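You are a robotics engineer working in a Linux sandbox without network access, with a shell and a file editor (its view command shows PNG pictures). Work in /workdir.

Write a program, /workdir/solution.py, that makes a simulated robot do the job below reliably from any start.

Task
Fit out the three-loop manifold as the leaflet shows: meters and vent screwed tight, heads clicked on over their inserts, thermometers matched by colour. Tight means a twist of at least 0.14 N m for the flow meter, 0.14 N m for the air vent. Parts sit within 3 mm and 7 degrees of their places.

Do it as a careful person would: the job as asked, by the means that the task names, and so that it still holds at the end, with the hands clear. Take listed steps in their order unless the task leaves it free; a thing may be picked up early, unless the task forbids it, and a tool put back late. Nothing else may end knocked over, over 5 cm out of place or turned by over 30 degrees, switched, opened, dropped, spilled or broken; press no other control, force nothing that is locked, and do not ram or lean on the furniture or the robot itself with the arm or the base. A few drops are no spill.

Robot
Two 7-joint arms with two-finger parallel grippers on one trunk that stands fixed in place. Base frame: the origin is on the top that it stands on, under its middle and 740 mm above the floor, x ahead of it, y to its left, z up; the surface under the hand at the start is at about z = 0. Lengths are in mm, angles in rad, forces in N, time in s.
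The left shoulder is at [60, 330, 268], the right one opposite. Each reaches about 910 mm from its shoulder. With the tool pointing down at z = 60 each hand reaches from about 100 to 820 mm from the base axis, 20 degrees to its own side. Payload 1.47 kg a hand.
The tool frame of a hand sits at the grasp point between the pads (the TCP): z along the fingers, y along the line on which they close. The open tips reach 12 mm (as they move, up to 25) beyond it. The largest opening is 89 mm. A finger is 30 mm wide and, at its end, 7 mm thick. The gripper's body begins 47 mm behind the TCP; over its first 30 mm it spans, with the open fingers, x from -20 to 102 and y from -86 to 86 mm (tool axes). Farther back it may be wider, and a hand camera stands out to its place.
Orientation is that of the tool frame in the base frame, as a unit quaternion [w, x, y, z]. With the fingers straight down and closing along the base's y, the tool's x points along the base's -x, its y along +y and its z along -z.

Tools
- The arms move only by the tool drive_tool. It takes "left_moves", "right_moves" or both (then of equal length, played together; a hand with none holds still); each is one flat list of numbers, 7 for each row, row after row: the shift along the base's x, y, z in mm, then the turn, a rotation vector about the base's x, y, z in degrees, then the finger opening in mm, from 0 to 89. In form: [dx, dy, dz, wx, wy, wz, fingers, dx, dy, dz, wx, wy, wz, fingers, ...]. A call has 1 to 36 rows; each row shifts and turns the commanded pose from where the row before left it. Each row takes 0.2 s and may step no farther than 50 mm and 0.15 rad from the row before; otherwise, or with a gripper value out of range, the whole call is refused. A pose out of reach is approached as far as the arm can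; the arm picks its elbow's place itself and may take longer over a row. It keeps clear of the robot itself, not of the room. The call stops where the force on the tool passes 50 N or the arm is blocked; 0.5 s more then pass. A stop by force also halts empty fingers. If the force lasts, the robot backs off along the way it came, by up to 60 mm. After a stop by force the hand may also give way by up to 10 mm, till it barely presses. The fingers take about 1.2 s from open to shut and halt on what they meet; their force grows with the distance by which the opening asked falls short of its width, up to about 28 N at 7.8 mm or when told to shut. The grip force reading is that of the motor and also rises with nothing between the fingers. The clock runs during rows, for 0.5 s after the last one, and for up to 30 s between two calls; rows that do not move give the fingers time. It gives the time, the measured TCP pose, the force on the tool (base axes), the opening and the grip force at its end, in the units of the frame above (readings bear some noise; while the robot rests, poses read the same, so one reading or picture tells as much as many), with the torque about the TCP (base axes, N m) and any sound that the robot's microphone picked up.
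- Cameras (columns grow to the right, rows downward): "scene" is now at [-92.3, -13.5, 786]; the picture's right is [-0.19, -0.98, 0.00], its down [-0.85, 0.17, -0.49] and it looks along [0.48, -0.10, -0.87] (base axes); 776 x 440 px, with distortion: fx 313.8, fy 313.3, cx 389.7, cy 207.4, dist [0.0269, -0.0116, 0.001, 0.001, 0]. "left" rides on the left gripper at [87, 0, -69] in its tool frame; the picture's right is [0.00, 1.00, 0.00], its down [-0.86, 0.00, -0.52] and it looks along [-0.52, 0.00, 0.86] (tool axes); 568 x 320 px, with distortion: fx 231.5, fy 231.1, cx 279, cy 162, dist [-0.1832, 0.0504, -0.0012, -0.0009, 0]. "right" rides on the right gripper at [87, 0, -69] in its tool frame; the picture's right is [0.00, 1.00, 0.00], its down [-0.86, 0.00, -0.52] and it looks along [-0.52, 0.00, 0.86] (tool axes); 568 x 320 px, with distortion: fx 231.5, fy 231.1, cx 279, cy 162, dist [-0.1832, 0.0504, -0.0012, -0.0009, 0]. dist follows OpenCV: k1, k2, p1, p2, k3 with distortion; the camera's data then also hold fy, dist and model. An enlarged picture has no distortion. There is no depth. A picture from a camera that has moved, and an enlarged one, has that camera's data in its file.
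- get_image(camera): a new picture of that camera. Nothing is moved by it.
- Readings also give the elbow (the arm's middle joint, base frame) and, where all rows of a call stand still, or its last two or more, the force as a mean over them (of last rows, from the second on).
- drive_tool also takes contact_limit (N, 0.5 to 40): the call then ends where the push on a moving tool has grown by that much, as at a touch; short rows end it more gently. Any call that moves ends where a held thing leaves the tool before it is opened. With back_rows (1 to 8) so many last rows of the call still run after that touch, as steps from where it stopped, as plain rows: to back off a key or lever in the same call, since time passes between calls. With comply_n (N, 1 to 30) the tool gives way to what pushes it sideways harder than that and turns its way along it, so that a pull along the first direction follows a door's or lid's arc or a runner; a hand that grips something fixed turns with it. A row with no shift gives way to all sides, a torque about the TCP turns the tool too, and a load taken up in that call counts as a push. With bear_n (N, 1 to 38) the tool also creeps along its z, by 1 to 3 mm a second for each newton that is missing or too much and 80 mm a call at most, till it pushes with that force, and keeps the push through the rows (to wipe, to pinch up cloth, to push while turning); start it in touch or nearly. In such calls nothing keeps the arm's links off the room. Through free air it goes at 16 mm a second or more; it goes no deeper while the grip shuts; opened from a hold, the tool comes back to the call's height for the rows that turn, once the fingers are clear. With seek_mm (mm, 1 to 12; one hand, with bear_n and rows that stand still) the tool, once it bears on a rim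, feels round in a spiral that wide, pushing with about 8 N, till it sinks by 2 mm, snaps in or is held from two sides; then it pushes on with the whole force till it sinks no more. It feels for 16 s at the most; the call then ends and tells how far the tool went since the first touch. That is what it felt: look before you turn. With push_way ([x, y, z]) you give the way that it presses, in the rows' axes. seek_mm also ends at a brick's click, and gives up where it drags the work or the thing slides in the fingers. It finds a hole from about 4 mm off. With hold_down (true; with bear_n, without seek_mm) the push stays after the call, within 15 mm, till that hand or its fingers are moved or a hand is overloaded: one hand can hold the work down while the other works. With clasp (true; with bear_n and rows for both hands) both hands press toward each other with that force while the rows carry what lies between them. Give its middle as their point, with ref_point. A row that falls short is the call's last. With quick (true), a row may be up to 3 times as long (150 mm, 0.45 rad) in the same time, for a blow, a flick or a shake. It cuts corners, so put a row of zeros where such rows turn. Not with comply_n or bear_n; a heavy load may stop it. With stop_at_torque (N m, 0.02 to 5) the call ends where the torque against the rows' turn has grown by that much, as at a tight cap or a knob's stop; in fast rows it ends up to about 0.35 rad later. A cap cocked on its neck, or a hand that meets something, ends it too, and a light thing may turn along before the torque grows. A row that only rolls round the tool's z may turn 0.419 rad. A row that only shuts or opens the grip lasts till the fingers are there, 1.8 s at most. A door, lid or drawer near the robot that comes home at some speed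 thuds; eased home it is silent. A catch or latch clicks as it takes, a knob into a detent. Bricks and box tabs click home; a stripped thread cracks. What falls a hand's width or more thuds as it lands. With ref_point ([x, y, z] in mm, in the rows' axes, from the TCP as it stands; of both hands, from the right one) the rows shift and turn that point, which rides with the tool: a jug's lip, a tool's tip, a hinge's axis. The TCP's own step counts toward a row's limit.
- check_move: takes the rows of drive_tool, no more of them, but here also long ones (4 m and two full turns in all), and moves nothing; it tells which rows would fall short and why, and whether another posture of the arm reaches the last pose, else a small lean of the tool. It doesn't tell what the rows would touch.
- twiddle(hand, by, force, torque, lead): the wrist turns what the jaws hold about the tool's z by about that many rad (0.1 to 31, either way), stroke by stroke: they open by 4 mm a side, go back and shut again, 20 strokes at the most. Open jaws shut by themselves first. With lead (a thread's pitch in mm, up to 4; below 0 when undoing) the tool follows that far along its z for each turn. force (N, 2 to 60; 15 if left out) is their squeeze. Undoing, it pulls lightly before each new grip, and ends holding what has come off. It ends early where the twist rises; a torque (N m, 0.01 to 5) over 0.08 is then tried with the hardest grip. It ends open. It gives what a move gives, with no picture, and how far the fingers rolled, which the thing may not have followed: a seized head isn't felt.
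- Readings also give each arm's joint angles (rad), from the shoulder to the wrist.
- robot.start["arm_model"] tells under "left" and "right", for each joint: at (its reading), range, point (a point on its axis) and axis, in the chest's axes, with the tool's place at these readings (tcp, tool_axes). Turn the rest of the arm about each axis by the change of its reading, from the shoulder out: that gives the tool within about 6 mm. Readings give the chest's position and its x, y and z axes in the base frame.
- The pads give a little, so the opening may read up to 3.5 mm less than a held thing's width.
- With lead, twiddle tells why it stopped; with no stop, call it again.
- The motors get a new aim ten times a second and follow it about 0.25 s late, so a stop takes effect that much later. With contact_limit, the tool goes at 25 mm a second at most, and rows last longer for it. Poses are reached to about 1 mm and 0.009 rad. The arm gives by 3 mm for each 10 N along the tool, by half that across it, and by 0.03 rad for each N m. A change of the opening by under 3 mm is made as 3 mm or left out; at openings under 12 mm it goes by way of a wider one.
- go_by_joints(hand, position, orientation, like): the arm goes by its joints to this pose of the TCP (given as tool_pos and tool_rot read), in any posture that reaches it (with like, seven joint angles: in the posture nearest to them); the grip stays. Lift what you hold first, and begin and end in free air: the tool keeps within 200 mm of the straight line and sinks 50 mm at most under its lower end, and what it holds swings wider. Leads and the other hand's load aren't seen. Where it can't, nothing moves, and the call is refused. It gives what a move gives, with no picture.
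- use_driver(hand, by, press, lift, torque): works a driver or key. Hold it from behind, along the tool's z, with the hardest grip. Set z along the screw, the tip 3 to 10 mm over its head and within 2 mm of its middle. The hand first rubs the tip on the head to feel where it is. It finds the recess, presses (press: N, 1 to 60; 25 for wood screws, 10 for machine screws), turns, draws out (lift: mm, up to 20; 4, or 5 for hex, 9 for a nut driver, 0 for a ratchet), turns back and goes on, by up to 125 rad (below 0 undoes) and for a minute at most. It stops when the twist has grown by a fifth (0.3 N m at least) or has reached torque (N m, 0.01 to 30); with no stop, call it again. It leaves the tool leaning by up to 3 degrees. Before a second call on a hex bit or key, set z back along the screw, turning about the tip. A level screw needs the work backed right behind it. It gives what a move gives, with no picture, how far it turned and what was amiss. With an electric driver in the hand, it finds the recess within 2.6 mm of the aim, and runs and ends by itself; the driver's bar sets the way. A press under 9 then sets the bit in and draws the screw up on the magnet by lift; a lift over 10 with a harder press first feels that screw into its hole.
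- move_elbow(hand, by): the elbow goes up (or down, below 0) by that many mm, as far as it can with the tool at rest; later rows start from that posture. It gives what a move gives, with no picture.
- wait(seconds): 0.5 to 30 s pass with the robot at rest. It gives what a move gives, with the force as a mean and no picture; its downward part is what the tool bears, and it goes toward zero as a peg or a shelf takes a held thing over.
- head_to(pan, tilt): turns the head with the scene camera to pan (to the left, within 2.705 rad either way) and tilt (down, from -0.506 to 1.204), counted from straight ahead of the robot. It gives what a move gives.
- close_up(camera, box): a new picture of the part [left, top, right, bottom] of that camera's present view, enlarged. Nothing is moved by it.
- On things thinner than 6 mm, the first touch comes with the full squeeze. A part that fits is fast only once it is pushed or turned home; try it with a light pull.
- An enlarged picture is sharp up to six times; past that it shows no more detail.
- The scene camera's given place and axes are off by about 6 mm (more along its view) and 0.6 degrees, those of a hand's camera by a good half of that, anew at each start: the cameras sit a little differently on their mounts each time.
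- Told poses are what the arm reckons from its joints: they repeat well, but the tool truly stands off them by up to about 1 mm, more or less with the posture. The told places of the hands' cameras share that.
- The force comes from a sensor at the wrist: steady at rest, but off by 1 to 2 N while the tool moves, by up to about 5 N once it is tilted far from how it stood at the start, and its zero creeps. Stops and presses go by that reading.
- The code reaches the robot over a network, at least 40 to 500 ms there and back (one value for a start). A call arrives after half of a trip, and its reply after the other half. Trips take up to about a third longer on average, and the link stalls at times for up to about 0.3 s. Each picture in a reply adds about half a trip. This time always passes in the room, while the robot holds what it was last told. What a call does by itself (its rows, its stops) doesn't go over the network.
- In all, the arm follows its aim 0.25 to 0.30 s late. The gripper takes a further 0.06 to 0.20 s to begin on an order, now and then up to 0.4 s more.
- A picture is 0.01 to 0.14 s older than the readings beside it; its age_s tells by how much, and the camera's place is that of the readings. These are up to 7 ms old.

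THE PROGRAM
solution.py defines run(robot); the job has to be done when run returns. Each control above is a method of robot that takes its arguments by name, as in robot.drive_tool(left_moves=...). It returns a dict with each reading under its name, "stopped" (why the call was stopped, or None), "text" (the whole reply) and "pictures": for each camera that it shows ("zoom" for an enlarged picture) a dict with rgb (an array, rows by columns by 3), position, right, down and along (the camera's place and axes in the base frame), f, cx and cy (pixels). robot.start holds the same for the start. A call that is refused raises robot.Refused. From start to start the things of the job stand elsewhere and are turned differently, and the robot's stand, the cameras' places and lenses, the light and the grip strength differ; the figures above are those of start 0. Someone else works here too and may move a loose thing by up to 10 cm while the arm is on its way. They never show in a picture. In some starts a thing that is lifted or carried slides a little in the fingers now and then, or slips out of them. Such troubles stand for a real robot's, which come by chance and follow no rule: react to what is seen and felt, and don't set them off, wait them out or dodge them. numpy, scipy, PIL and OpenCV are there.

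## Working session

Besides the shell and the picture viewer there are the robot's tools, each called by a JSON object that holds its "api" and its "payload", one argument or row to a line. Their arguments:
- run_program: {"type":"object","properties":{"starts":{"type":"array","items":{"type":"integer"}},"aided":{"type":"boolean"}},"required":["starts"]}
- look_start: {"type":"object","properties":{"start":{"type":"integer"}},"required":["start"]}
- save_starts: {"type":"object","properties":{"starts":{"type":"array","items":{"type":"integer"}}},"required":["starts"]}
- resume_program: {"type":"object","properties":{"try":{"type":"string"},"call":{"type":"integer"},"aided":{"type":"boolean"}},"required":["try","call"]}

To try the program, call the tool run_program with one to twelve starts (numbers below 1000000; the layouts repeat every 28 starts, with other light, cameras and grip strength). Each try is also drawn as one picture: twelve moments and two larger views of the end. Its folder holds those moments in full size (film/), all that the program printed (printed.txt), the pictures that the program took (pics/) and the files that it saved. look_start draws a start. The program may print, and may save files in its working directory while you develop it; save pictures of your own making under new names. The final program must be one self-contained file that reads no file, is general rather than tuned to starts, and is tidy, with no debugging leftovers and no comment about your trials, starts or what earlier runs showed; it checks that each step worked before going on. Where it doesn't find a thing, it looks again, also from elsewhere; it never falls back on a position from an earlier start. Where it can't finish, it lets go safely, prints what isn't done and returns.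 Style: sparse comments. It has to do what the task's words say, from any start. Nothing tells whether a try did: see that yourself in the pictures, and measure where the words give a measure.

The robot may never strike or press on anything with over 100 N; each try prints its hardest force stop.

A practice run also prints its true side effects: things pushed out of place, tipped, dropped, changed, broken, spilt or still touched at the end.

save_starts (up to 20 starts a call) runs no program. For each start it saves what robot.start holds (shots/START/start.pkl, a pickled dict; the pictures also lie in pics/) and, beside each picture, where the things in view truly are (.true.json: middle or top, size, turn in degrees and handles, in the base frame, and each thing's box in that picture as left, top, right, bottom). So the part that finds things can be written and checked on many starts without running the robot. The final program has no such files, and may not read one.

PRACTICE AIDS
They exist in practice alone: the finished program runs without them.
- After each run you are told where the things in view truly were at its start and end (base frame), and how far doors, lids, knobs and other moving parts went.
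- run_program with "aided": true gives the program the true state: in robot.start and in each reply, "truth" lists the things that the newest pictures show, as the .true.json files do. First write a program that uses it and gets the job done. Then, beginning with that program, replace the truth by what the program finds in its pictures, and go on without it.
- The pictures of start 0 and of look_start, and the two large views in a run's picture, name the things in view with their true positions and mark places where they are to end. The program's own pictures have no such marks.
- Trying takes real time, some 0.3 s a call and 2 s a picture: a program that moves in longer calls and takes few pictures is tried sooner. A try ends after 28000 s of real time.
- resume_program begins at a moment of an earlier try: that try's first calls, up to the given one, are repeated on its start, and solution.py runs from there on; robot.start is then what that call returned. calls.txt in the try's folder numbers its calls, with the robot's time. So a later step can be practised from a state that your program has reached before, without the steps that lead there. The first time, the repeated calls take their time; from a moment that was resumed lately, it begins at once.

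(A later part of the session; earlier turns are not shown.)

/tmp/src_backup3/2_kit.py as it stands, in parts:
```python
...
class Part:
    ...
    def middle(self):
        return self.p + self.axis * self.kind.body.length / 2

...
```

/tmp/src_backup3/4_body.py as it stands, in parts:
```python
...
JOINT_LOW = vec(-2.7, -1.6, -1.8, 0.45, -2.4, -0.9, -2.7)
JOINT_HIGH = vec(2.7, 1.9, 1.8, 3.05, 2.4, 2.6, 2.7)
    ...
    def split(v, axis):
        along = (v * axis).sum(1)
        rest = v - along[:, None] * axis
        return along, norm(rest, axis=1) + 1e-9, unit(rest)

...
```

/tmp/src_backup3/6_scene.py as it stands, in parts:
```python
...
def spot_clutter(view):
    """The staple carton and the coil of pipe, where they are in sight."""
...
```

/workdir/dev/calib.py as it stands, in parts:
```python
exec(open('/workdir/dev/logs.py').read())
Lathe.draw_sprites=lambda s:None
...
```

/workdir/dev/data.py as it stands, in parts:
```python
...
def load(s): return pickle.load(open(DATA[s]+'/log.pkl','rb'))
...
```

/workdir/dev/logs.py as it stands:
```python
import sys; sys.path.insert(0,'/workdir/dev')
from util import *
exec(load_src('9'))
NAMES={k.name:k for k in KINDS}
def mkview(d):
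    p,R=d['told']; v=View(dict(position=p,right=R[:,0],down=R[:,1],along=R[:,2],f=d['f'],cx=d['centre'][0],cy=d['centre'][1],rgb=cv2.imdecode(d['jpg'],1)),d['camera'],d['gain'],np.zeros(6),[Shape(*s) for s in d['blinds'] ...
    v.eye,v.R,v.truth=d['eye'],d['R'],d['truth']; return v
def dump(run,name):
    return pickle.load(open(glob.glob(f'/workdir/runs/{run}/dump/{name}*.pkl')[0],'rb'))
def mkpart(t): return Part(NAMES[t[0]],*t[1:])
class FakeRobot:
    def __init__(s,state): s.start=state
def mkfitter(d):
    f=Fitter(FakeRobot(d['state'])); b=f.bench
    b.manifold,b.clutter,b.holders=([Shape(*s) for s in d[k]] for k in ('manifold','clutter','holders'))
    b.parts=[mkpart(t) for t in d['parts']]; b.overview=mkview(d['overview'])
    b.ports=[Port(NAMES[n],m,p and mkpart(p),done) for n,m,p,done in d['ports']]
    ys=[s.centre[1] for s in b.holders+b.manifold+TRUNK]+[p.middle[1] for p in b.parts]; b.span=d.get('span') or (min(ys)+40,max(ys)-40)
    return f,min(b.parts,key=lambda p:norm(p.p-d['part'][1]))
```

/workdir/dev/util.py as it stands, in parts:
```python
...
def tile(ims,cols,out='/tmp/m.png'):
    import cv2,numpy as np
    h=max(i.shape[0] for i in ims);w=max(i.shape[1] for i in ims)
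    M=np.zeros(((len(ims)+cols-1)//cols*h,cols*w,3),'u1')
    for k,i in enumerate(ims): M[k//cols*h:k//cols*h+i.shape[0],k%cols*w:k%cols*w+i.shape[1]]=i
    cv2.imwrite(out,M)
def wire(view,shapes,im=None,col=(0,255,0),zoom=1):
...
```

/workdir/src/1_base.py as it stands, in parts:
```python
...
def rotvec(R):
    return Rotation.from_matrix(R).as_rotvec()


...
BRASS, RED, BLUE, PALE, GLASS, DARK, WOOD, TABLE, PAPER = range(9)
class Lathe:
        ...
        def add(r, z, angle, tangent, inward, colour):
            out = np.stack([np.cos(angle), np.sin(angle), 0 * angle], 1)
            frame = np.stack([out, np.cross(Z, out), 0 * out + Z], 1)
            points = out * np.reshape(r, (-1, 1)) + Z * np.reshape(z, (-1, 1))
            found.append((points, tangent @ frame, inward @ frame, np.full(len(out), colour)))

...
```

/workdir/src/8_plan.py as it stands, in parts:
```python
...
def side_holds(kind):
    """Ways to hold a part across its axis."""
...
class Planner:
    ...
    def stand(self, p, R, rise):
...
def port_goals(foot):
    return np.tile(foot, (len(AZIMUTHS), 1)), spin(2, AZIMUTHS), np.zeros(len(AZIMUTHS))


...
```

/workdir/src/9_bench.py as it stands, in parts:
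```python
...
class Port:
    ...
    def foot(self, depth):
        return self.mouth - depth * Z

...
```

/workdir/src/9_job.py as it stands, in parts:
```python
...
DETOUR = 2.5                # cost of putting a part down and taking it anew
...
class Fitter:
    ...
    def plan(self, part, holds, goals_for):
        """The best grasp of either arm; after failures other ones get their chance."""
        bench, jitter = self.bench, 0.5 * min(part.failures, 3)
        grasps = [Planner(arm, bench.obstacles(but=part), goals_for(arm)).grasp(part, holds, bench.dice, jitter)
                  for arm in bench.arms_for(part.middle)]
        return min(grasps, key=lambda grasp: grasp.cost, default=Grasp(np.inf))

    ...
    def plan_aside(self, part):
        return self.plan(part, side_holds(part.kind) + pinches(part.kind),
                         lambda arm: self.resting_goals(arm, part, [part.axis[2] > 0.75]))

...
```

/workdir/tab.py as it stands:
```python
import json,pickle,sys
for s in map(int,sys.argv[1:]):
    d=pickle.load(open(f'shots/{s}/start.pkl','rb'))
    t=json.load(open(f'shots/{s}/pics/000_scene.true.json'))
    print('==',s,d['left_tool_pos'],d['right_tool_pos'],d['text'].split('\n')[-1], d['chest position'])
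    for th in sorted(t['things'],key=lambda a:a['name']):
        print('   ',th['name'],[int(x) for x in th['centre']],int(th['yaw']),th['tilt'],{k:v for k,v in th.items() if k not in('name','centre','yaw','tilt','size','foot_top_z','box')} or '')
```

```bash
cd /workdir && cat > dev/evaldumps.py <<'EOF'
exec(open('/workdir/dev/logs.py').read())
from multiprocessing import Pool
def one(f):
    d=pickle.load(open(f,'rb')); out=[]
    if 'overview' not in d: return None
    for lim in LIMS:
        JOINT_LOW[5],JOINT_LOW[2],JOINT_HIGH[2]=lim[0],-lim[1],lim[1]
        ft,part=mkfitter(d); b=ft.bench
        port=next((p for p in b.ports if p.kind is part.kind and not p.is_done),None)
        if port is None: return None
        goals=port_goals(port.foot(port.kind.entry))
        g=ft.plan(part,side_holds(part.kind),lambda a:goals); a=ft.plan_aside(part) if g.cost>3.5 else g
        best=g if g.cost<=a.cost+DETOUR else a
        out.append(f"{g.cost:.1f}/{a.cost:.1f}"+(f" q6 {best.stand.q[5]:.1f} q3 {best.stand.q[2]:.1f}" if best.arm else ''))
    return f[14:].replace('/dump',''),part.kind.name,part.middle.round().tolist(),out
LIMS=[(-.9,1.8),(.3,1.8),(.3,1.3)]
seen={}
for f in sorted(sum([glob.glob(f'/workdir/runs/{a}*/dump/plan*') for a in sys.argv[1:]],[])):
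    d=pickle.load(open(f,'rb')); seen.setdefault((f.split('/')[3],d['part'][0],tuple((d['part'][1]/25).round())),f)
with Pool(2) as P:
    for r in P.imap(one,list(seen.values())):
        if r: print(*r,flush=True)
EOF
time timeout 570 python3 dev/evaldumps.py 025 031
```

```text
025_start2/plan_151_7.pkl flow meter [61.0, -229.0, 14.0] ['inf/7.2 q6 1.0 q3 0.0', 'inf/8.2 q6 1.0 q3 0.0', 'inf/8.2 q6 1.0 q3 0.0']
025_start2/plan_620_43.pkl actuator head [186.0, -306.0, 20.0] ['inf/1.4 q6 1.0 q3 0.1', 'inf/1.5 q6 1.0 q3 0.1', 'inf/1.5 q6 1.0 q3 0.1']
025_start21/plan_147_8.pkl flow meter [234.0, -446.0, 13.0] ['4.8/2.8 q6 0.7 q3 -1.3', '4.8/2.9 q6 0.7 q3 -1.3', '4.8/2.9 q6 0.8 q3 -1.0']
025_start21/plan_195_13.pkl flow meter [321.0, -393.0, 14.0] ['inf/1.4 q6 0.4 q3 0.0', 'inf/1.7 q6 0.4 q3 0.0', 'inf/1.7 q6 0.4 q3 0.0']
025_start21/plan_405_29.pkl valve insert [439.0, 162.0, 12.0] ['inf/3.1 q6 1.3 q3 0.0', 'inf/3.2 q6 1.3 q3 0.0', 'inf/3.2 q6 1.3 q3 0.0']
025_start23/plan_192_11.pkl flow meter [238.0, -189.0, 14.0] ['inf/2.7 q6 0.7 q3 0.1', 'inf/2.9 q6 0.7 q3 0.1', 'inf/2.9 q6 0.7 q3 0.1']
025_start23/plan_98_4.pkl flow meter [313.0, -100.0, 14.0] ['inf/3.9 q6 0.4 q3 0.0', 'inf/4.2 q6 0.9 q3 0.0', 'inf/4.2 q6 0.9 q3 0.0']
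025_start3/plan_163_10.pkl flow meter [226.0, -501.0, 14.0] ['inf/2.0 q6 0.6 q3 -0.1', 'inf/2.1 q6 0.6 q3 -0.1', 'inf/2.1 q6 0.6 q3 -0.1']
025_start3/plan_234_17.pkl flow meter [132.0, -528.0, 13.0] ['inf/3.1 q6 0.9 q3 -0.1', 'inf/3.3 q6 0.9 q3 -0.1', 'inf/3.3 q6 0.9 q3 -0.1']
025_start3/plan_308_24.pkl air vent [337.0, -488.0, 16.0] ['4.3/2.0 q6 1.3 q3 -0.1', '4.3/2.3 q6 1.3 q3 -0.1', '4.3/2.3 q6 1.3 q3 -0.1']
025_start3/plan_89_3.pkl flow meter [323.0, -588.0, 14.0] ['5.9/2.0 q6 0.4 q3 -0.0', '5.9/2.1 q6 0.4 q3 -0.0', '5.9/2.1 q6 0.4 q3 -0.0']
025_start4/plan_140_7.pkl flow meter [207.0, -545.0, 14.0] ['5.1/2.0 q6 0.7 q3 0.1', '5.1/2.2 q6 0.7 q3 0.1', '5.1/2.2 q6 0.7 q3 0.1']
025_start4/plan_164_10.pkl flow meter [251.0, -626.0, 14.0] ['4.3/1.3 q6 0.4 q3 0.0', '4.1/1.4 q6 0.4 q3 0.0', '4.2/1.4 q6 0.4 q3 0.0']
025_start4/plan_213_15.pkl flow meter [329.0, -451.0, 14.0] ['inf/3.0 q6 0.4 q3 -0.1', 'inf/3.4 q6 0.4 q3 0.0', 'inf/3.4 q6 0.4 q3 0.0']
025_start4/plan_962_102.pkl actuator head [179.0, -549.0, 20.0] ['8.3/1.0 q6 0.4 q3 -0.0', '8.3/1.1 q6 0.7 q3 -0.3', '8.3/1.1 q6 0.7 q3 -0.3']
025_start5/plan_117_6.pkl flow meter [71.0, -507.0, 14.0] ['inf/1.2 q6 0.7 q3 -0.1', 'inf/1.6 q6 0.7 q3 -0.1', 'inf/1.6 q6 0.7 q3 -0.1']
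025_start5/plan_143_10.pkl flow meter [420.0, -429.0, 14.0] ['4.1/0.7 q6 0.4 q3 -0.0', '4.3/1.2 q6 0.8 q3 0.0', '4.3/1.2 q6 0.8 q3 0.0']
025_start5/plan_190_15.pkl flow meter [196.0, -440.0, 14.0] ['inf/2.2 q6 0.9 q3 -0.1', 'inf/2.1 q6 0.9 q3 -0.1', 'inf/2.1 q6 0.9 q3 -0.1']
025_start6/plan_183_11.pkl flow meter [242.0, -488.0, 14.0] ['6.0/2.9 q6 0.7 q3 -0.0', '8.2/2.8 q6 0.7 q3 -0.0', '8.4/2.8 q6 0.7 q3 -0.0']
025_start6/plan_324_23.pkl air vent [358.0, -501.0, 16.0] ['inf/1.7 q6 0.4 q3 0.2', 'inf/2.0 q6 0.4 q3 -0.2', 'inf/2.0 q6 0.4 q3 -0.2']
025_start6/plan_592_41.pkl valve insert [140.0, 79.0, 12.0] ['inf/2.0 q6 0.5 q3 0.1', 'inf/2.0 q6 0.5 q3 0.1', 'inf/2.0 q6 0.5 q3 0.1']
025_start6/plan_90_3.pkl flow meter [117.0, -475.0, 14.0] ['inf/1.9 q6 0.9 q3 -0.1', 'inf/1.9 q6 0.9 q3 -0.1', 'inf/1.9 q6 0.9 q3 -0.1']
025_start7/plan_135_7.pkl flow meter [272.0, -483.0, 14.0] ['7.9/2.0 q6 0.7 q3 -0.3', 'inf/1.8 q6 0.7 q3 -0.3', 'inf/1.8 q6 0.7 q3 -0.3']
025_start7/plan_249_19.pkl air vent [334.0, -592.0, 16.0] ['inf/1.6 q6 0.5 q3 -0.1', 'inf/1.7 q6 0.5 q3 -0.1', 'inf/1.7 q6 0.5 q3 -0.1']
025_start8/plan_142_7.pkl flow meter [152.0, -391.0, 13.0] ['inf/8.7 q6 1.0 q3 0.0', 'inf/8.7 q6 1.0 q3 0.0', 'inf/8.7 q6 1.0 q3 0.0']
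025_start8/plan_151_10.pkl flow meter [212.0, -410.0, 13.0] ['inf/inf', 'inf/inf', 'inf/inf']
025_start9/plan_137_7.pkl flow meter [293.0, -440.0, 13.0] ['5.1/1.4 q6 0.5 q3 -0.0', '5.1/1.5 q6 0.7 q3 -0.1', '5.1/1.5 q6 0.7 q3 -0.1']
025_start9/plan_265_22.pkl air vent [287.0, -273.0, 28.0] ['inf/3.8 q6 0.5 q3 -0.3', 'inf/3.9 q6 0.5 q3 -0.3', 'inf/3.9 q6 0.5 q3 -0.3']
025_start9/plan_302_25.pkl air vent [290.0, -244.0, 28.0] ['inf/inf', 'inf/inf', 'inf/inf']
031_start12/plan_233_15.pkl flow meter [183.0, -140.0, 14.0] ['4.0/1.5 q6 0.6 q3 0.0', '4.0/1.6 q6 0.9 q3 0.3', '4.0/1.6 q6 0.9 q3 0.3']
031_start12/plan_336_23.pkl air vent [376.0, -124.0, 16.0] ['inf/1.9 q6 0.7 q3 0.1', 'inf/2.4 q6 0.7 q3 0.1', 'inf/2.4 q6 0.7 q3 0.1']
031_start12/plan_673_46.pkl actuator head [277.0, -267.0, 20.0] ['6.5/1.0 q6 0.9 q3 0.0', 'inf/1.1 q6 0.9 q3 0.1', 'inf/1.1 q6 0.9 q3 0.1']
031_start12/plan_88_3.pkl flow meter [290.0, -114.0, 13.0] ['4.6/1.4 q6 1.2 q3 0.1', '4.6/1.4 q6 1.2 q3 0.1', '4.6/1.4 q6 1.2 q3 0.1']
031_start13/plan_222_15.pkl flow meter [93.0, -579.0, 13.0] ['2.9/2.9 q6 0.7 q3 1.0', '2.9/2.9 q6 0.7 q3 1.0', '3.2/3.2 q6 0.7 q3 1.0']
031_start14/plan_161_8.pkl flow meter [309.0, -493.0, 14.0] ['inf/1.9 q6 0.4 q3 0.0', 'inf/2.5 q6 0.6 q3 0.1', 'inf/2.5 q6 0.6 q3 0.1']
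031_start14/plan_300_19.pkl air vent [353.0, -405.0, 16.0] ['inf/2.6 q6 0.4 q3 -0.2', 'inf/2.8 q6 0.4 q3 0.0', 'inf/2.8 q6 0.4 q3 0.0']
031_start14/plan_396_26.pkl valve insert [361.0, 89.0, 14.0] ['inf/5.1 q6 0.7 q3 0.1', 'inf/5.1 q6 0.7 q3 0.1', 'inf/9.1 q6 0.7 q3 0.1']
031_start14/plan_425_33.pkl valve insert [104.0, 141.0, 12.0] ['inf/2.3 q6 0.7 q3 0.1', 'inf/2.3 q6 0.7 q3 0.1', 'inf/2.3 q6 0.7 q3 0.1']
031_start15/plan_1001_112.pkl valve insert [375.0, 425.0, 12.0] ['inf/0.9 q6 0.4 q3 0.0', '5.3/1.8 q6 0.4 q3 0.0', '5.3/1.8 q6 0.4 q3 0.0']
031_start15/plan_178_10.pkl flow meter [245.0, -101.0, 14.0] ['inf/2.8 q6 0.9 q3 0.1', 'inf/2.9 q6 0.9 q3 0.1', 'inf/2.9 q6 0.9 q3 0.1']
031_start15/plan_470_31.pkl valve insert [165.0, 489.0, 12.0] ['inf/1.9 q6 0.7 q3 -0.0', 'inf/2.4 q6 0.7 q3 -0.0', 'inf/2.4 q6 0.7 q3 -0.0']
031_start15/plan_93_3.pkl flow meter [144.0, -211.0, 14.0] ['inf/2.1 q6 0.9 q3 0.2', 'inf/2.9 q6 0.9 q3 0.2', 'inf/2.9 q6 0.9 q3 0.2']
031_start16/plan_471_31.pkl valve insert [403.0, 265.0, 12.0] ['inf/5.2 q6 0.1 q3 0.3', 'inf/5.5 q6 1.2 q3 -0.1', 'inf/5.5 q6 1.2 q3 -0.1']
031_start16/plan_531_45.pkl valve insert [449.0, 397.0, 12.0] ['inf/inf', 'inf/inf', 'inf/inf']
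031_start17/plan_196_11.pkl flow meter [206.0, -143.0, 14.0] ['4.8/2.0 q6 0.6 q3 0.1', '4.8/2.4 q6 0.8 q3 -0.2', '4.8/2.4 q6 0.8 q3 -0.2']
031_start17/plan_346_21.pkl air vent [359.0, -125.0, 28.0] ['inf/2.3 q6 0.5 q3 0.1', 'inf/2.9 q6 0.8 q3 -0.0', 'inf/2.9 q6 0.8 q3 -0.0']
031_start18/plan_143_7.pkl flow meter [328.0, -407.0, 13.0] ['inf/1.4 q6 0.5 q3 0.0', 'inf/1.6 q6 0.5 q3 0.0', 'inf/1.6 q6 0.5 q3 0.0']
031_start19/plan_135_7.pkl flow meter [219.0, -482.0, 14.0] ['8.7/1.6 q6 0.7 q3 -0.1', 'inf/1.9 q6 0.7 q3 -0.1', 'inf/1.9 q6 0.7 q3 -0.1']
031_start19/plan_247_17.pkl flow meter [283.0, -592.0, 14.0] ['inf/1.8 q6 0.4 q3 0.1', 'inf/2.0 q6 0.4 q3 0.1', 'inf/2.0 q6 0.4 q3 0.1']
031_start19/plan_694_46.pkl actuator head [55.0, -618.0, 20.0] ['6.0/0.8 q6 0.4 q3 -0.1', '5.4/1.0 q6 0.8 q3 -0.1', '5.4/1.0 q6 0.8 q3 -0.1']
031_start20/plan_102_4.pkl flow meter [316.0, -477.0, 14.0] ['3.9/4.2 q6 0.6 q3 -0.1', '3.9/4.3 q6 0.6 q3 -0.1', '3.9/4.3 q6 0.6 q3 -0.1']
031_start20/plan_199_13.pkl flow meter [100.0, -497.0, 14.0] ['3.7/4.0 q6 -0.6 q3 0.2', '5.0/4.0 q6 0.9 q3 0.2', '5.0/4.0 q6 0.9 q3 0.2']
031_start20/plan_261_21.pkl flow meter [100.0, 154.0, 14.0] ['3.8/2.7 q6 1.1 q3 -1.1', '3.9/2.7 q6 1.1 q3 -1.1', '3.9/2.7 q6 1.3 q3 -1.0']
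031_start20/plan_618_46.pkl actuator head [47.0, -612.0, 20.0] ['5.9/0.9 q6 0.4 q3 -0.1', '8.8/1.1 q6 0.7 q3 -0.1', 'inf/1.1 q6 0.7 q3 -0.1']
031_start20/plan_692_54.pkl actuator head [355.0, -633.0, 20.0] ['4.3/0.5 q6 0.5 q3 -0.1', '4.3/0.8 q6 0.5 q3 -0.1', '4.3/0.8 q6 0.5 q3 -0.1']
031_start24/plan_211_11.pkl flow meter [270.0, -181.0, 13.0] ['inf/3.1 q6 0.6 q3 0.0', 'inf/3.2 q6 0.6 q3 0.0', 'inf/3.2 q6 0.6 q3 0.0']
031_start24/plan_314_18.pkl air vent [348.0, -74.0, 28.0] ['inf/1.8 q6 0.5 q3 -0.0', 'inf/2.4 q6 1.0 q3 0.0', 'inf/2.4 q6 1.0 q3 0.0']
031_start24/plan_804_50.pkl actuator head [173.0, -338.0, 20.0] ['2.0/2.0 q6 1.0 q3 -0.1', '2.1/2.1 q6 1.3 q3 1.1', '2.3/2.3 q6 1.0 q3 -0.1']
real	2m40.997s
user	5m15.811s
sys	0m1.187s
```

```bash
cd /workdir && grep -n "TAKE\|PLAN\|LET_GO\|!!\|LAST\|HOLD " runs/031_start15/log.txt | awk -F: '$1>290 && $1<520' | cut -c1-250; echo; grep -n "FETCH red" -A22 runs/031_start18/log.txt | head -60 | cut -c1-270
```

```text
306:1180.5 #392 PLAN valve insert 488 cost 1.1 0.9s 
307:1180.5 #392 TAKE valve insert [125.0, 456.0, 15.0] tilt 0 sc 0.63 n2 rest1 err [-1.0, -0.4, 0.0] Ttilt 0 arm left cost 1.1 w 23.2 firm True open 37.2 at [125.1, 455.1, 37.3] tilt 28 set [243.6, 169.9, 112.3] tilt 28
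311:1190.7 #398 LAST valve insert [125.0, 455.0, 15.0] tilt 0 sc 0.65 n0 rest1 err [-0.7, -1.1, 0.0] Ttilt 0 shift [0.2, -0.6, -0.0] last_398_25
316:1202.8 #402 !! take the fingers shut to 0 mm, not on the part as planned
317:1202.8 #402 !! fetch the fingers shut to 0 mm, not on the part as planned
327:1220.8 #411 PLAN valve insert 488 cost 1.0 1.9s 
328:1220.8 #411 TAKE valve insert [189.0, 391.0, 15.0] tilt 0 sc 0.64 n2 rest1 err [-0.9, -0.4, 0.0] Ttilt 0 arm left cost 1.0 w 23.2 firm True open 37.2 at [188.9, 390.3, 37.3] tilt 28 set [243.6, 169.9, 112.3] tilt 28
332:1228.0 #416 LAST valve insert [189.0, 390.0, 15.0] tilt 0 sc 0.68 n0 rest1 err [-1.4, -0.8, 0.0] Ttilt 0 shift [-0.5, -0.5, -0.0] last_416_27
338:1243.0 #421 HOLD valve insert sup [0.46, 0.47, 0.46, 0.46, 0.23, 0.21, 0.21] n 81 dfoot [0.0, 0.0, 0.0] dang 0.0 before err [-0.1, -0.3, -0.1] Ttilt 1 after err [-0.1, -0.3, -0.1] Ttilt 1 tilt 0.0 hold_421_28
342:1253.0 #427 HOLD valve insert sup [0.46, 0.44, 0.45, 0.46, 0.26, 0.19, 0.21] n 80 dfoot [0.0, 0.0, 0.0] dang 0.0 before err [-0.7, 0.3, -0.6] Ttilt 1 after err [-0.7, 0.3, -0.6] Ttilt 1 tilt 0.2 hold_427_29
348:1273.4 #440 LET_GO foot [243.4, 169.8, 67.0]
374:1330.7 #470 PLAN valve insert 488 cost inf 0.0s plan_470_31
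375:1330.7 #470 PLAN valve insert 1324 cost 1.9 0.7s 
376:1330.7 #470 TAKE valve insert [165.0, 489.0, 12.0] tilt 90 sc 0.46 n2 rest1 err [-0.4, -0.0, -0.4] Ttilt 90 arm left cost 1.9 w 23.2 firm True open 37.2 at [158.8, 484.0, 33.1] tilt 15 set [369.7, 419.5, 33.1] tilt 15
380:1342.5 #476 LAST valve insert [164.0, 489.0, 12.0] tilt 90 sc 0.64 n0 rest1 err [-0.9, -0.3, -0.4] Ttilt 90 shift [-0.4, -0.3, -0.0] last_476_32
386:1357.4 #481 HOLD valve insert sup [0.64, 0.64, 0.64, 0.64, 0.27, 0.24, 0.4] n 61 dfoot [0.0, 0.0, 0.0] dang 0.0 before err [-0.5, -0.3, -0.3] Ttilt 90 after err [-0.5, -0.3, -0.3] Ttilt 90 tilt 90.3 hold_481_33
391:1372.7 #487 LET_GO foot [385.5, 434.3, 11.5]
402:1387.4 #496 PLAN valve insert 488 cost inf 0.1s plan_496_35
403:1387.4 #496 PLAN valve insert 1324 cost 1.0 0.6s 
404:1387.4 #496 TAKE valve insert [373.0, 426.0, 12.0] tilt 90 sc 0.49 n2 rest1 err [-0.2, -0.5, 0.6] Ttilt 90 arm left cost 1.0 w 23.2 firm True open 37.2 at [370.0, 423.7, 31.5] tilt 0 set [372.2, 422.0, 31.5] tilt 0
408:1394.1 #501 LAST valve insert [373.0, 426.0, 12.0] tilt 90 sc 0.63 n0 rest1 err [-0.5, -0.9, 0.6] Ttilt 90 shift [-0.3, -0.4, -0.0] last_501_36
414:1408.7 #506 HOLD valve insert sup [0.82] n 59 dfoot [0.0, 0.0, 0.0] dang 0.0 before err [0.1, -0.6, 0.7] Ttilt 90 after err [0.1, -0.6, 0.7] Ttilt 90 tilt 89.9 hold_506_37
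419:1420.0 #511 LET_GO foot [385.8, 435.9, 11.6]
430:1434.0 #520 PLAN valve insert 488 cost inf 0.0s plan_520_39
431:1434.0 #520 PLAN valve insert 1324 cost 0.9 0.6s 
432:1434.0 #520 TAKE valve insert [374.0, 425.0, 12.0] tilt 90 sc 0.53 n2 rest1 err [-0.5, -0.6, 0.5] Ttilt 90 arm left cost 0.9 w 23.2 firm True open 37.2 at [371.6, 422.5, 31.4] tilt 0 set [372.2, 422.0, 31.5] tilt 0
436:1440.2 #525 LAST valve insert [375.0, 425.0, 12.0] tilt 90 sc 0.62 n0 rest1 err [-0.3, -0.7, 0.5] Ttilt 90 shift [0.3, -0.1, -0.0] last_525_40
442:1454.9 #530 HOLD valve insert sup [0.79] n 59 dfoot [0.0, 0.0, 0.0] dang 0.0 before err [-0.5, -1.3, 1.0] Ttilt 90 after err [-0.5, -1.3, 1.0] Ttilt 90 tilt 90.1 hold_530_41
447:1466.1 #535 LET_GO foot [386.0, 435.6, 11.9]
458:1480.3 #544 PLAN valve insert 488 cost inf 0.0s plan_544_43
459:1480.3 #544 PLAN valve insert 1324 cost 1.0 0.6s 
460:1480.3 #544 TAKE valve insert [375.0, 426.0, 12.0] tilt 90 sc 0.49 n2 rest1 err [-0.8, -0.4, 0.6] Ttilt 90 arm left cost 1.0 w 23.2 firm True open 37.2 at [372.4, 422.7, 31.5] tilt 0 set [372.2, 422.0, 31.5] tilt 0
464:1487.2 #549 LAST valve insert [375.0, 425.0, 12.0] tilt 90 sc 0.62 n0 rest1 err [-0.9, -0.9, 0.5] Ttilt 90 shift [-0.1, -0.4, -0.0] last_549_44
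470:1502.1 #554 HOLD valve insert sup [0.82] n 59 dfoot [0.0, 0.0, 0.0] dang 0.0 before err [-0.8, -0.8, 0.5] Ttilt 90 after err [-0.8, -0.8, 0.5] Ttilt 90 tilt 90.0 hold_554_45
475:1513.3 #559 LET_GO foot [386.3, 435.9, 11.3]
486:1527.3 #568 PLAN valve insert 488 cost inf 0.0s plan_568_47
487:1527.3 #568 PLAN valve insert 1324 cost 1.0 0.5s 
488:1527.3 #568 TAKE valve insert [376.0, 425.0, 12.0] tilt 90 sc 0.53 n2 rest1 err [-0.1, -0.7, 0.6] Ttilt 90 arm left cost 1.0 w 23.2 firm True open 37.2 at [373.1, 422.5, 31.5] tilt 0 set [372.2, 422.0, 31.5] tilt 0
492:1533.1 #573 LAST valve insert [376.0, 425.0, 12.0] tilt 90 sc 0.62 n0 rest1 err [-0.2, -1.0, 0.5] Ttilt 90 shift [-0.1, -0.3, -0.0] last_573_48
498:1547.6 #578 HOLD valve insert sup [0.83] n 59 dfoot [0.0, 0.0, 0.0] dang 0.0 before err [-0.1, -0.6, 0.1] Ttilt 90 after err [-0.1, -0.6, 0.1] Ttilt 90 tilt 90.2 hold_578_49
503:1558.8 #583 LET_GO foot [385.9, 435.8, 11.6]
514:1573.5 #592 PLAN valve insert 488 cost inf 0.0s plan_592_51
515:1573.5 #592 PLAN valve insert 1324 cost 0.9 0.4s 
516:1573.5 #592 TAKE valve insert [375.0, 425.0, 12.0] tilt 90 sc 0.51 n2 rest1 err [-0.9, -0.7, 0.6] Ttilt 90 arm left cost 0.9 w 23.2 firm True open 37.2 at [372.2, 422.5, 31.5] tilt 0 set [372.2, 422.0, 31.5] tilt 0

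579:1595.0 #706 FETCH red thermometer 0
580-1605.1 #711     TRAVEL  r [40.0, -730.0, 358.0] dev 0.05 dt 10.1
581-1613.8 #715     TRAVEL  l [370.0, 208.0, 215.0] dev 0.22 dt 8.7 [0.18, -0.89, 0.34, 2.95, 0.06, 0.55, 0.42] [0.07, -0.92, 0.49, 2.95, 0.28, 0.57, 0.27]
582-1617.3 #719     TRAVEL  l [442.0, 212.0, 206.0] dev 0.01 dt 3.5
583-1617.3 #720 HOLDER [60.0, 85.0, 12.0] 0.39 [289.0, 199.2, 12.0] -90 err [-1.0, -0.8, 0.0] Ttilt 0
584-1617.3 #720 FIND 2 [409.0, 208.0, 20.0] 0.2s find_720_49
585-1617.3 #720        red thermometer [409.0, 207.0, 20.0] tilt 90 sc 0.59 n2 rest1 err [-0.4, -0.5, -0.0] Ttilt 90
586-1617.3 #720 PLAN red thermometer 516 cost 1.1 0.6s 
587-1617.3 #720 TAKE red thermometer [409.0, 207.0, 20.0] tilt 90 sc 0.59 n2 rest1 err [-0.4, -0.5, -0.0] Ttilt 90 arm left cost 1.1 w 40 firm True open 54.0 at [430.0, 208.6, 34.9] tilt 37 set [328.1, -44.7, 119.1] tilt 53
588-1620.2 #721     drive l [0.0, 0.0, 0.0, 0.0, 0.0, 0.0]  -> [441.6, 212.3, 206.4] gap 54.3 F [-0.7, 0.9, 0.3] 
589-1620.2 #721 HOVER left [430.0, 209.0, 35.0] tilt 37
590-1622.6 #723     TRAVEL  l [431.0, 209.0, 115.0] dev 0.12 dt 2.4
591-1622.6 #725 LAST red thermometer [408.0, 208.0, 20.0] tilt 90 sc 0.85 n0 rest1 err [-0.7, 0.1, 0.1] Ttilt 90 shift [-0.3, 0.6, 0.1] last_725_50
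592-1624.2 #726     drive l [-1.0, 0.4, -1.6, -0.2, 0.2, -0.4]  -> [429.3, 209.5, 112.1] gap 54.3 F [-0.1, -1.4, -1.3] 
593-1627.8 #727     drive l [0.7, -0.5, -77.2, 0.0, 0.0, 0.0] {'contact_limit': 4} -> [430.0, 209.5, 75.5] gap 54.3 F [0.1, -1.4, -0.9] ['stopped in row 14 (left hand): the force on the tool changed by as much as was asked; the commanded pose now l']
594-1627.8 #727 !! take the fingers met something on their way down
595-1627.8 #727 !! fetch the fingers met something on their way down
596-1627.8 #727 RECOVER 
597-1630.1 #728     drive l [-0.0, 0.2, 39.5, 0.0, 0.0, 0.0] {'contact_limit': 15} -> [429.6, 209.3, 115.2] gap 54.3 F [0.0, -1.5, -1.2] 
598:1630.1 #728 FETCH red thermometer 1
599-1633.5 #730     TRAVEL  l [369.0, 209.0, 215.0] dev 0.09 dt 3.4
600-1635.0 #731     drive l [0.0, 0.0, 0.0, 0.0, 0.0, 0.0]  -> [369.1, 208.8, 215.2] gap 88.5 F [-1.7, 1.8, 0.7] 
601-1637.2 #734     TRAVEL  l [442.0, 215.0, 208.0] dev 0.12 dt 2.2
602-1637.2 #735 HOLDER [60.0, 85.0, 12.0] 0.38 [289.2, 199.7, 12.0] -90 err [-0.8, -0.3, 0.0] Ttilt 0
603-1637.2 #735 FIND 2 [409.0, 207.0, 20.0] 0.1s find_735_51
604-1637.2 #735        red thermometer [409.0, 208.0, 20.0] tilt 90 sc 0.61 n2 rest1 err [-0.3, -0.1, -0.0] Ttilt 90
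605-1637.2 #735 PLAN red thermometer 516 cost 1.4 0.7s 
606-1637.2 #735 TAKE red thermometer [409.0, 208.0, 20.0] tilt 90 sc 0.61 n2 rest1 err [-0.3, -0.1, -0.0] Ttilt 90 arm left cost 1.4 w 40 firm True open 54.0 at [424.1, 208.7, 34.4] tilt 37 set [331.8, -43.7, 113.1] tilt 53
607-1640.0 #736     drive l [0.0, 0.0, 0.0, 0.0, 0.0, 0.0]  -> [442.0, 215.2, 207.7] gap 54.3 F [-1.0, 0.9, 0.1] 
608-1640.0 #736 HOVER left [424.0, 209.0, 34.0] tilt 37
609-1642.4 #738     TRAVEL  l [424.0, 209.0, 113.0] dev 0.17 dt 2.4
610-1642.4 #740 LAST red thermometer [408.0, 208.0, 20.0] tilt 90 sc 0.86 n0 rest1 err [-0.7, 0.2, 0.0] Ttilt 90 shift [-0.4, 0.3, 0.1] last_740_52
611-1643.9 #741     drive l [0.3, 0.2, 0.2, 0.1, 0.0, 0.0]  -> [423.6, 208.8, 113.3] gap 54.3 F [0.0, -1.5, -1.1] 
612-1647.7 #742     drive l [0.5, 0.2, -78.9, 0.0, 0.0, 0.0] {'contact_limit': 4} -> [425.3, 208.6, 75.4] gap 54.3 F [-0.2, -1.5, -0.3] ['stopped in row 16 (left hand): the force on the tool changed by as much as was asked; the commanded pose now l']
613-1647.7 #742 !! take the fingers met something on their way down
614-1647.7 #742 !! fetch the fingers met something on their way down
615-1647.7 #742 RECOVER 
616-1650.2 #743     drive l [0.0, -0.0, 37.8, 0.0, 0.0, 0.0] {'contact_limit': 15} -> [424.2, 208.6, 112.8] gap 54.3 F [0.0, -1.2, -1.1] 
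617:1650.2 #743 FETCH red thermometer 2
618-1653.2 #745     TRAVEL  l [369.0, 207.0, 216.0] dev 0.12 dt 3.0
619-1654.8 #746     drive l [0.0, 0.0, 0.0, 0.0, 0.0, 0.0]  -> [369.5, 206.6, 215.7] gap 88.5 F [-1.7, 1.9, 0.7] 
620-1656.9 #749     TRAVEL  l [442.0, 214.0, 207.0] dev 0.11 dt 2.1
621-1656.9 #750 HOLDER [60.0, 85.0, 12.0] 0.38 [289.0, 199.5, 12.0] -90 err [-1.0, -0.5, 0.0] Ttilt 0
622-1656.9 #750 FIND 2 [409.0, 208.0, 20.0] 0.2s find_750_53
623-1656.9 #750        red thermometer [409.0, 208.0, 20.0] tilt 90 sc 0.57 n2 rest1 err [-0.4, -0.3, -0.0] Ttilt 90
624-1656.9 #750 PLAN red thermometer 516 cost 1.4 0.6s 
625-1656.9 #750 TAKE red thermometer [409.0, 208.0, 20.0] tilt 90 sc 0.57 n2 rest1 err [-0.4, -0.3, -0.0] Ttilt 90 arm left cost 1.4 w 40 firm True open 49.0 at [433.5, 209.1, 32.2] tilt 37 set [329.4, -47.0, 122.7] tilt 53
626-1659.6 #751     drive l [0.0, 0.0, 0.0, 0.0, 0.0, 0.0]  -> [441.4, 214.4, 206.7] gap 49.5 F [-0.9, 0.9, 0.0] 
627-1659.6 #751 HOVER left [434.0, 209.0, 32.0] tilt 37
628-1662.0 #753     TRAVEL  l [433.0, 209.0, 113.0] dev 0.13 dt 2.4
629-1662.0 #755 LAST red thermometer [408.0, 208.0, 20.0] tilt 90 sc 0.86 n0 rest1 err [-0.7, 0.0, 0.1] Ttilt 90 shift [-0.2, 0.3, 0.1] last_755_54
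630-1663.5 #756     drive l [0.3, -0.1, -0.0, -0.1, -0.3, -0.3]  -> [433.7, 209.3, 113.4] gap 49.5 F [-0.1, -1.5, -1.1] 
631-1667.2 #757     drive l [-0.2, -0.0, -81.2, 0.0, 0.0, 0.0] {'contact_limit': 4} -> [433.6, 208.8, 75.3] gap 49.5 F [0.0, -1.3, -1.0] ['stopped in row 15 (left hand): the force on the tool changed by as much as was asked; the commanded pose now l']
632-1667.2 #757 !! take the fingers met something on their way down
633-1667.2 #757 !! fetch the fingers met something on their way down
634-1667.2 #757 RECOVER 
635-1669.4 #758     drive l [0.0, -0.1, 38.1, 0.0, 0.0, 0.0] {'contact_limit': 15} -> [433.4, 209.2, 113.4] gap 49.5 F [0.0, -1.6, -1.1] 
636:1669.4 #758 FETCH red thermometer 3
637-1672.5 #760     TRAVEL  l [370.0, 210.0, 216.0] dev 0.10 dt 3.1
638-1674.1 #761     drive l [0.0, 0.0, 0.0, 0.0, 0.0, 0.0]  -> [370.5, 210.5, 215.9] gap 88.5 F [-1.8, 2.0, 0.9] 
```

```bash
cd /workdir && cat > /tmp/v.py <<'EOF'
exec(open('/workdir/dev/logs.py').read())
d=dump('031_start18','plan_143'); f,p=mkfitter(d); b=f.bench
print([ (s.centre.round().tolist(),s.half.round().tolist()) for s in b.clutter][:8])
im=wire(b.overview,b.clutter+b.manifold[:1]+b.holders,zoom=1)
d=dump('031_start16','plan_531'); f,p=mkfitter(d); b=f.bench
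im2=wire(b.overview,b.clutter+b.manifold[:1]+b.holders,zoom=1)
print([ (s.centre.round().tolist(),s.half.round().tolist()) for s in b.clutter][:8])
tile([im,im2],1)
EOF
python3 /tmp/v.py; python3 tab.py 18 | tail -8
```

```text
[([534.0, -97.0, 132.0], [5.0, 218.0, 144.0]), ([630.0, -93.0, 132.0], [5.0, 218.0, 144.0]), ([582.0, -95.0, 2.0], [96.0, 218.0, 2.0]), ([582.0, -95.0, 42.0], [68.0, 218.0, 42.0]), ([582.0, -95.0, 82.0], [39.0, 218.0, 82.0]), ([562.0, -559.0, 37.0], [63.0, 88.0, 37.0]), ([695.0, -561.0, 25.0], [27.0, 27.0, 46.0]), ([660.0, -515.0, 25.0], [27.0, 27.0, 46.0])]
[([484.0, 173.0, 132.0], [5.0, 218.0, 144.0]), ([581.0, 177.0, 132.0], [5.0, 218.0, 144.0]), ([532.0, 175.0, 2.0], [96.0, 218.0, 2.0]), ([532.0, 175.0, 42.0], [68.0, 218.0, 42.0]), ([532.0, 175.0, 82.0], [39.0, 218.0, 82.0]), ([582.0, 601.0, 37.0], [63.0, 88.0, 37.0]), ([701.0, -258.0, 25.0], [27.0, 27.0, 46.0]), ([666.0, -213.0, 25.0], [27.0, 27.0, 46.0])]
    flow meter [328, -407, 13] -16 101 
    manifold leaflet [580, -103, 133] -88 0 
    meter holder [283, -489, 12] -93 0 
    red thermometer [409, 208, 20] 93 90 
    valve holder [290, 200, 12] -90 0 
    valve insert [195, 123, 15] 93 0 
    valve insert [272, 101, 15] 150 0 
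    valve insert [360, 80, 15] -35 0 
```

View /tmp/m.png

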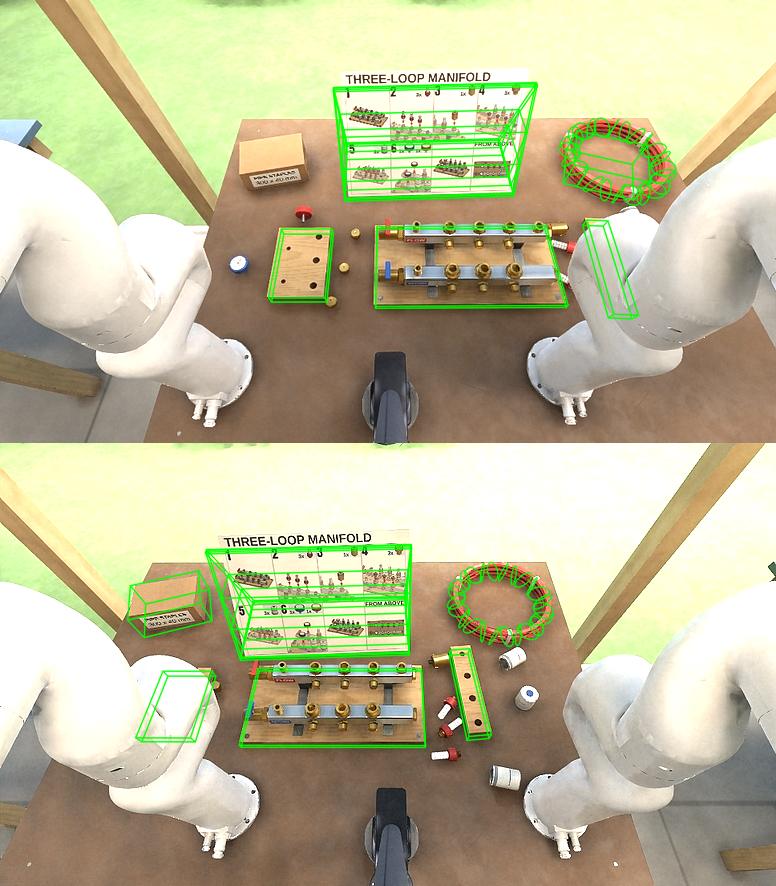

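```bash
cd /workdir && cat > dev/evalclutter.py <<'EOF'
exec(open('/workdir/dev/logs.py').read())
import json
ims=[]
runs=sorted(set(f.split('/')[3] for f in glob.glob('/workdir/runs/0*/dump/plan*')))
seen=set()
for run in runs[::-1]:
    n=run.split('start')[1]
    if n in seen: continue
    d=dump(run,'plan')
    if 'overview' not in d: continue
    seen.add(n); v=mkview(d['overview']); sp=search_place; sc=[]
    def spy(*a): r=sp(*a); sc.append((r[0][:2].round().tolist(),round(float(np.degrees(rotvec(r[1])[2]))),round(float(r[2]),2))); return r
    search_place=spy; sh=spot_clutter(v); search_place=sp
    print(run,sc)
    im=wire(v,sh,zoom=1); 
    if len(sys.argv)>1: im=(np.dstack([v.maps[TABLE]*.4,v.maps[WOOD],v.maps[RED]])*255).astype('u1'); im=wire(v,sh,im,(255,255,255))
    im=np.ascontiguousarray(im[70:250,60:740]); cv2.putText(im,n,(5,20),0,.7,(0,0,255),2); ims.append(im)
tile(ims,2)
EOF
python3 dev/evalclutter.py; grep -h -o '"name": "staple carton"[^}]*' shots/*/pics/000_scene.true.json 2>/dev/null | cut -c1-200 | sort | uniq -c | head; python3 tab.py $(seq 0 27) | grep -E "carton|coil" | sort | uniq -c
```

```text
031_start24 [([548.0, 578.0], 15, 1.06), ([578.0, -306.0], -3, 0.87)]
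031_start20 [([544.0, 266.0], 16, 0.86), ([556.0, -634.0], 3, 0.71)]
031_start19 [([526.0, 252.0], 15, 1.11), ([562.0, -662.0], 3, 0.82)]
031_start18 [([566.0, -556.0], -18, 0.81), ([596.0, -600.0], -3, 0.86)]
031_start17 [([560.0, 546.0], 15, 0.96), ([588.0, -350.0], -3, 0.84)]
031_start16 [([588.0, 598.0], 19, 0.86), ([604.0, -304.0], -3, 0.77)]
031_start15 [([560.0, 600.0], 15, 1.06), ([586.0, -292.0], -3, 0.84)]
031_start14 [([570.0, 314.0], 17, 1.06), ([594.0, -602.0], -3, 0.87)]
031_start13 [([498.0, 256.0], 18, 1.08), ([528.0, -638.0], -3, 0.82)]
031_start12 [([560.0, 584.0], 16, 0.82), ([574.0, -292.0], -3, 0.86)]
025_start9 [([582.0, 304.0], 10, 1.12), ([592.0, -608.0], 3, 0.84)]
025_start8 [([576.0, 304.0], 15, 0.92), ([584.0, -598.0], 3, 0.87)]
025_start7 [([510.0, 258.0], 13, 1.13), ([544.0, -640.0], 3, 0.76)]
025_start6 [([520.0, 244.0], 17, 1.09), ([546.0, -670.0], -3, 0.84)]
025_start5 [([516.0, 250.0], 16, 0.84), ([538.0, -650.0], 3, 0.79)]
025_start4 [([574.0, 292.0], 14, 0.96), ([584.0, -614.0], -3, 0.86)]
025_start3 [([530.0, 250.0], 11, 1.09), ([550.0, -658.0], 3, 0.83)]
025_start23 [([584.0, 594.0], 15, 0.84), ([592.0, -300.0], -3, 0.83)]
025_start21 [([558.0, 302.0], 11, 1.1), ([590.0, -612.0], -3, 0.68)]
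025_start2 [([558.0, 578.0], 13, 1.02), ([586.0, -304.0], -3, 0.82)]
      1 "name": "staple carton", "centre": [520.0, 250.0, 35.0], "size": [160.0, 110.0, 70.0], "yaw": -78.0, "tilt": 0, "foot_top_z": [0.0, 70.0], "box": [123, 122, 221, 202]
      1 "name": "staple carton", "centre": [520.0, 250.0, 35.0], "size": [160.0, 110.0, 70.0], "yaw": -78.0, "tilt": 0, "foot_top_z": [0.0, 70.0], "box": [135, 151, 225, 225]
      1 "name": "staple carton", "centre": [520.0, 250.0, 35.0], "size": [160.0, 110.0, 70.0], "yaw": -78.0, "tilt": 0, "foot_top_z": [0.0, 70.0], "box": [144, 174, 229, 242]
      1 "name": "staple carton", "centre": [520.0, 250.0, 35.0], "size": [160.0, 110.0, 70.0], "yaw": -78.0, "tilt": 0, "foot_top_z": [0.0, 70.0], "box": [145, 165, 232, 237]
      1 "name": "staple carton", "centre": [520.0, 250.0, 35.0], "size": [160.0, 110.0, 70.0], "yaw": -78.0, "tilt": 0, "foot_top_z": [0.0, 70.0], "box": [171, 141, 252, 207]
      1 "name": "staple carton", "centre": [520.0, 250.0, 35.0], "size": [160.0, 110.0, 70.0], "yaw": -78.0, "tilt": 0, "foot_top_z": [0.0, 70.0], "box": [175, 137, 255, 204]
      1 "name": "staple carton", "centre": [570.0, 300.0, 35.0], "size": [160.0, 110.0, 70.0], "yaw": -78.0, "tilt": 0, "foot_top_z": [0.0, 70.0], "box": [56, 152, 166, 240]
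      1 "name": "staple carton", "centre": [570.0, 550.0, 35.0], "size": [160.0, 110.0, 70.0], "yaw": -78.0, "tilt": 0, "foot_top_z": [0.0, 70.0], "box": [200, 85, 272, 134]
      1 "name": "staple carton", "centre": [570.0, 600.0, 35.0], "size": [160.0, 110.0, 70.0], "yaw": -78.0, "tilt": 0, "foot_top_z": [0.0, 70.0], "box": [196, 70, 260, 116]
      1 "name": "staple carton", "centre": [570.0, 600.0, 35.0], "size": [160.0, 110.0, 70.0], "yaw": -78.0, "tilt": 0, "foot_top_z": [0.0, 70.0], "box": [227, 42, 297, 92]
      1     pipe coil [590, -300, 24] -90 0 
      6     staple carton [520, 250, 35] -78 0 
      1     staple carton [570, 300, 35] -78 0 
      1     staple carton [570, 550, 35] -78 0 
      5     staple carton [570, 600, 35] -78 0 
```

```bash
cd /workdir && python3 dev/evalclutter.py maps >/dev/null; cp /tmp/m.png /tmp/m2.png; python3 dev/evalclutter.py > /dev/null; python3 -c "
import cv2,numpy as np
a=cv2.imread('/tmp/m.png')[:900];b=cv2.imread('/tmp/m2.png')[:900]
cv2.imwrite('/tmp/m.png',np.hstack([a[:,:260],b[:,:260],a[:,680:940],b[:,680:940]]))"; sed -n 150,213p src/7_find.py
```

```text
        if votes.sum() > 0.25 * max(area.sum(), whole) and part.score > 0.32 and merit > most:
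            best, most = part, merit
    return best


def find_parts(views, known, supports, dice, near=None):
    """The loose parts in the views. near is a point and how far from it to search."""
    witnesses = [Evidence(view, known) for view in views]
    found = []
    for colour in LOOKALIKES:
        tried = []
        for _ in range(24):
            blobs = [(area, witness.view.on_level(uv, 20), witness.view, uv, size)
                     for witness in witnesses for area, uv, size in witness.blobs(colour) if size < 170]
            blobs = [blob for blob in blobs if all(norm(blob[1] - spot) > 10 for spot in tried)
                     and (near is None or norm((blob[1] - near[0])[:2]) < near[1])]
            if not blobs:
                break
            _, spot, view, uv, size = max(blobs, key=lambda blob: blob[0])
            tried.append(spot)
            present = [witness for witness in witnesses if witness.view.shows(witness.view.project(spot), -15)]
            blinds = known + supports + [shape for other in found for shape in other.shapes]
            part = identify(colour, present, view, uv, size, blinds, supports, dice)
            if part:
                found.append(part)
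                for witness in witnesses:
                    witness.explain(part)
    return found


def find_holder(half, views, known, before=None):
    """The best match for a wooden holder of this half size, and its shape. It leans to the place it had before."""
    cell = 3.0
    centre = np.mean([view.on_level(view.centre, 0) for view in views], 0) if before is None else before.centre
    xs, ys = (centre[k] + cell * np.arange(-span, span + 1) for k, span in enumerate((140, 160) if before is None else (85, 85)))
    points = grid(xs, ys, [2 * half[2]])
    votes, count = np.zeros(len(points)), np.full(len(points), 0.3)
    for view in views:
        uv = view.project(points)
        u, v = np.clip(uv.round(), 0, view.size - 1).astype(int).T
        shown = view.shows(uv) & ~silhouette(view, view.blinds + known, 1.5)[v, u]
        votes += shown * (view.maps[WOOD][v, u] - view.maps[TABLE][v, u])
        count += shown
    votes = (votes / count).reshape(len(xs), len(ys))
    reach = int((norm(half[:2]) + 16) / cell)
    ticks = cell * np.arange(-reach, reach + 1)
    offsets = grid(xs[reach:-reach], ys[reach:-reach]) - centre[:2]
    start = 0.0 if before is None else rotvec(before.R)[2]
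    best = (-np.inf,)
    for angle in rad(np.arange(-90, 90, 3)):
        R = spin(2, start + angle)
        edge = (np.abs(grid(ticks, ticks, [0]) @ R) - half)[:, :2].max(1).reshape(len(ticks), -1)
        kernel = np.where(edge < 0, np.clip(-edge / cell, 0, 1) * (0.4 + 0.6 * (edge > -15)), -np.clip(edge / cell, 0, 1) * (edge < 15))
        score = correlate(votes, kernel / np.abs(kernel).sum()).ravel()
        if before is not None:
            score = score - 0.0002 * norm(offsets, axis=1) - 0.02 * abs(angle)
        if score.max() > best[0]:
            best = score.max(), vec(*centre[:2] + offsets[score.argmax()], half[2]), R
    score, p, R = best
    corners = np.array([(-1, -1, 1), (1, -1, 1), (1, 1, 1), (-1, 1, 1)]) * half
    lines = [(a, b, np.cross(Z, unit(b - a)), WOOD) for a, b in zip(corners, np.roll(corners, -1, 0))]
    fit = fit_edges(Wires(lines=lines), views, lambda x: (p + vec(*x[:2], 0), R @ spin(2, x[2])), np.zeros(3),
                    vec(3, 3, 0.03), (4.0, 2.0), blinds=known)
    return score, Shape(p + vec(*fit.x[:2], 0), R @ spin(2, fit.x[2]), half)
```

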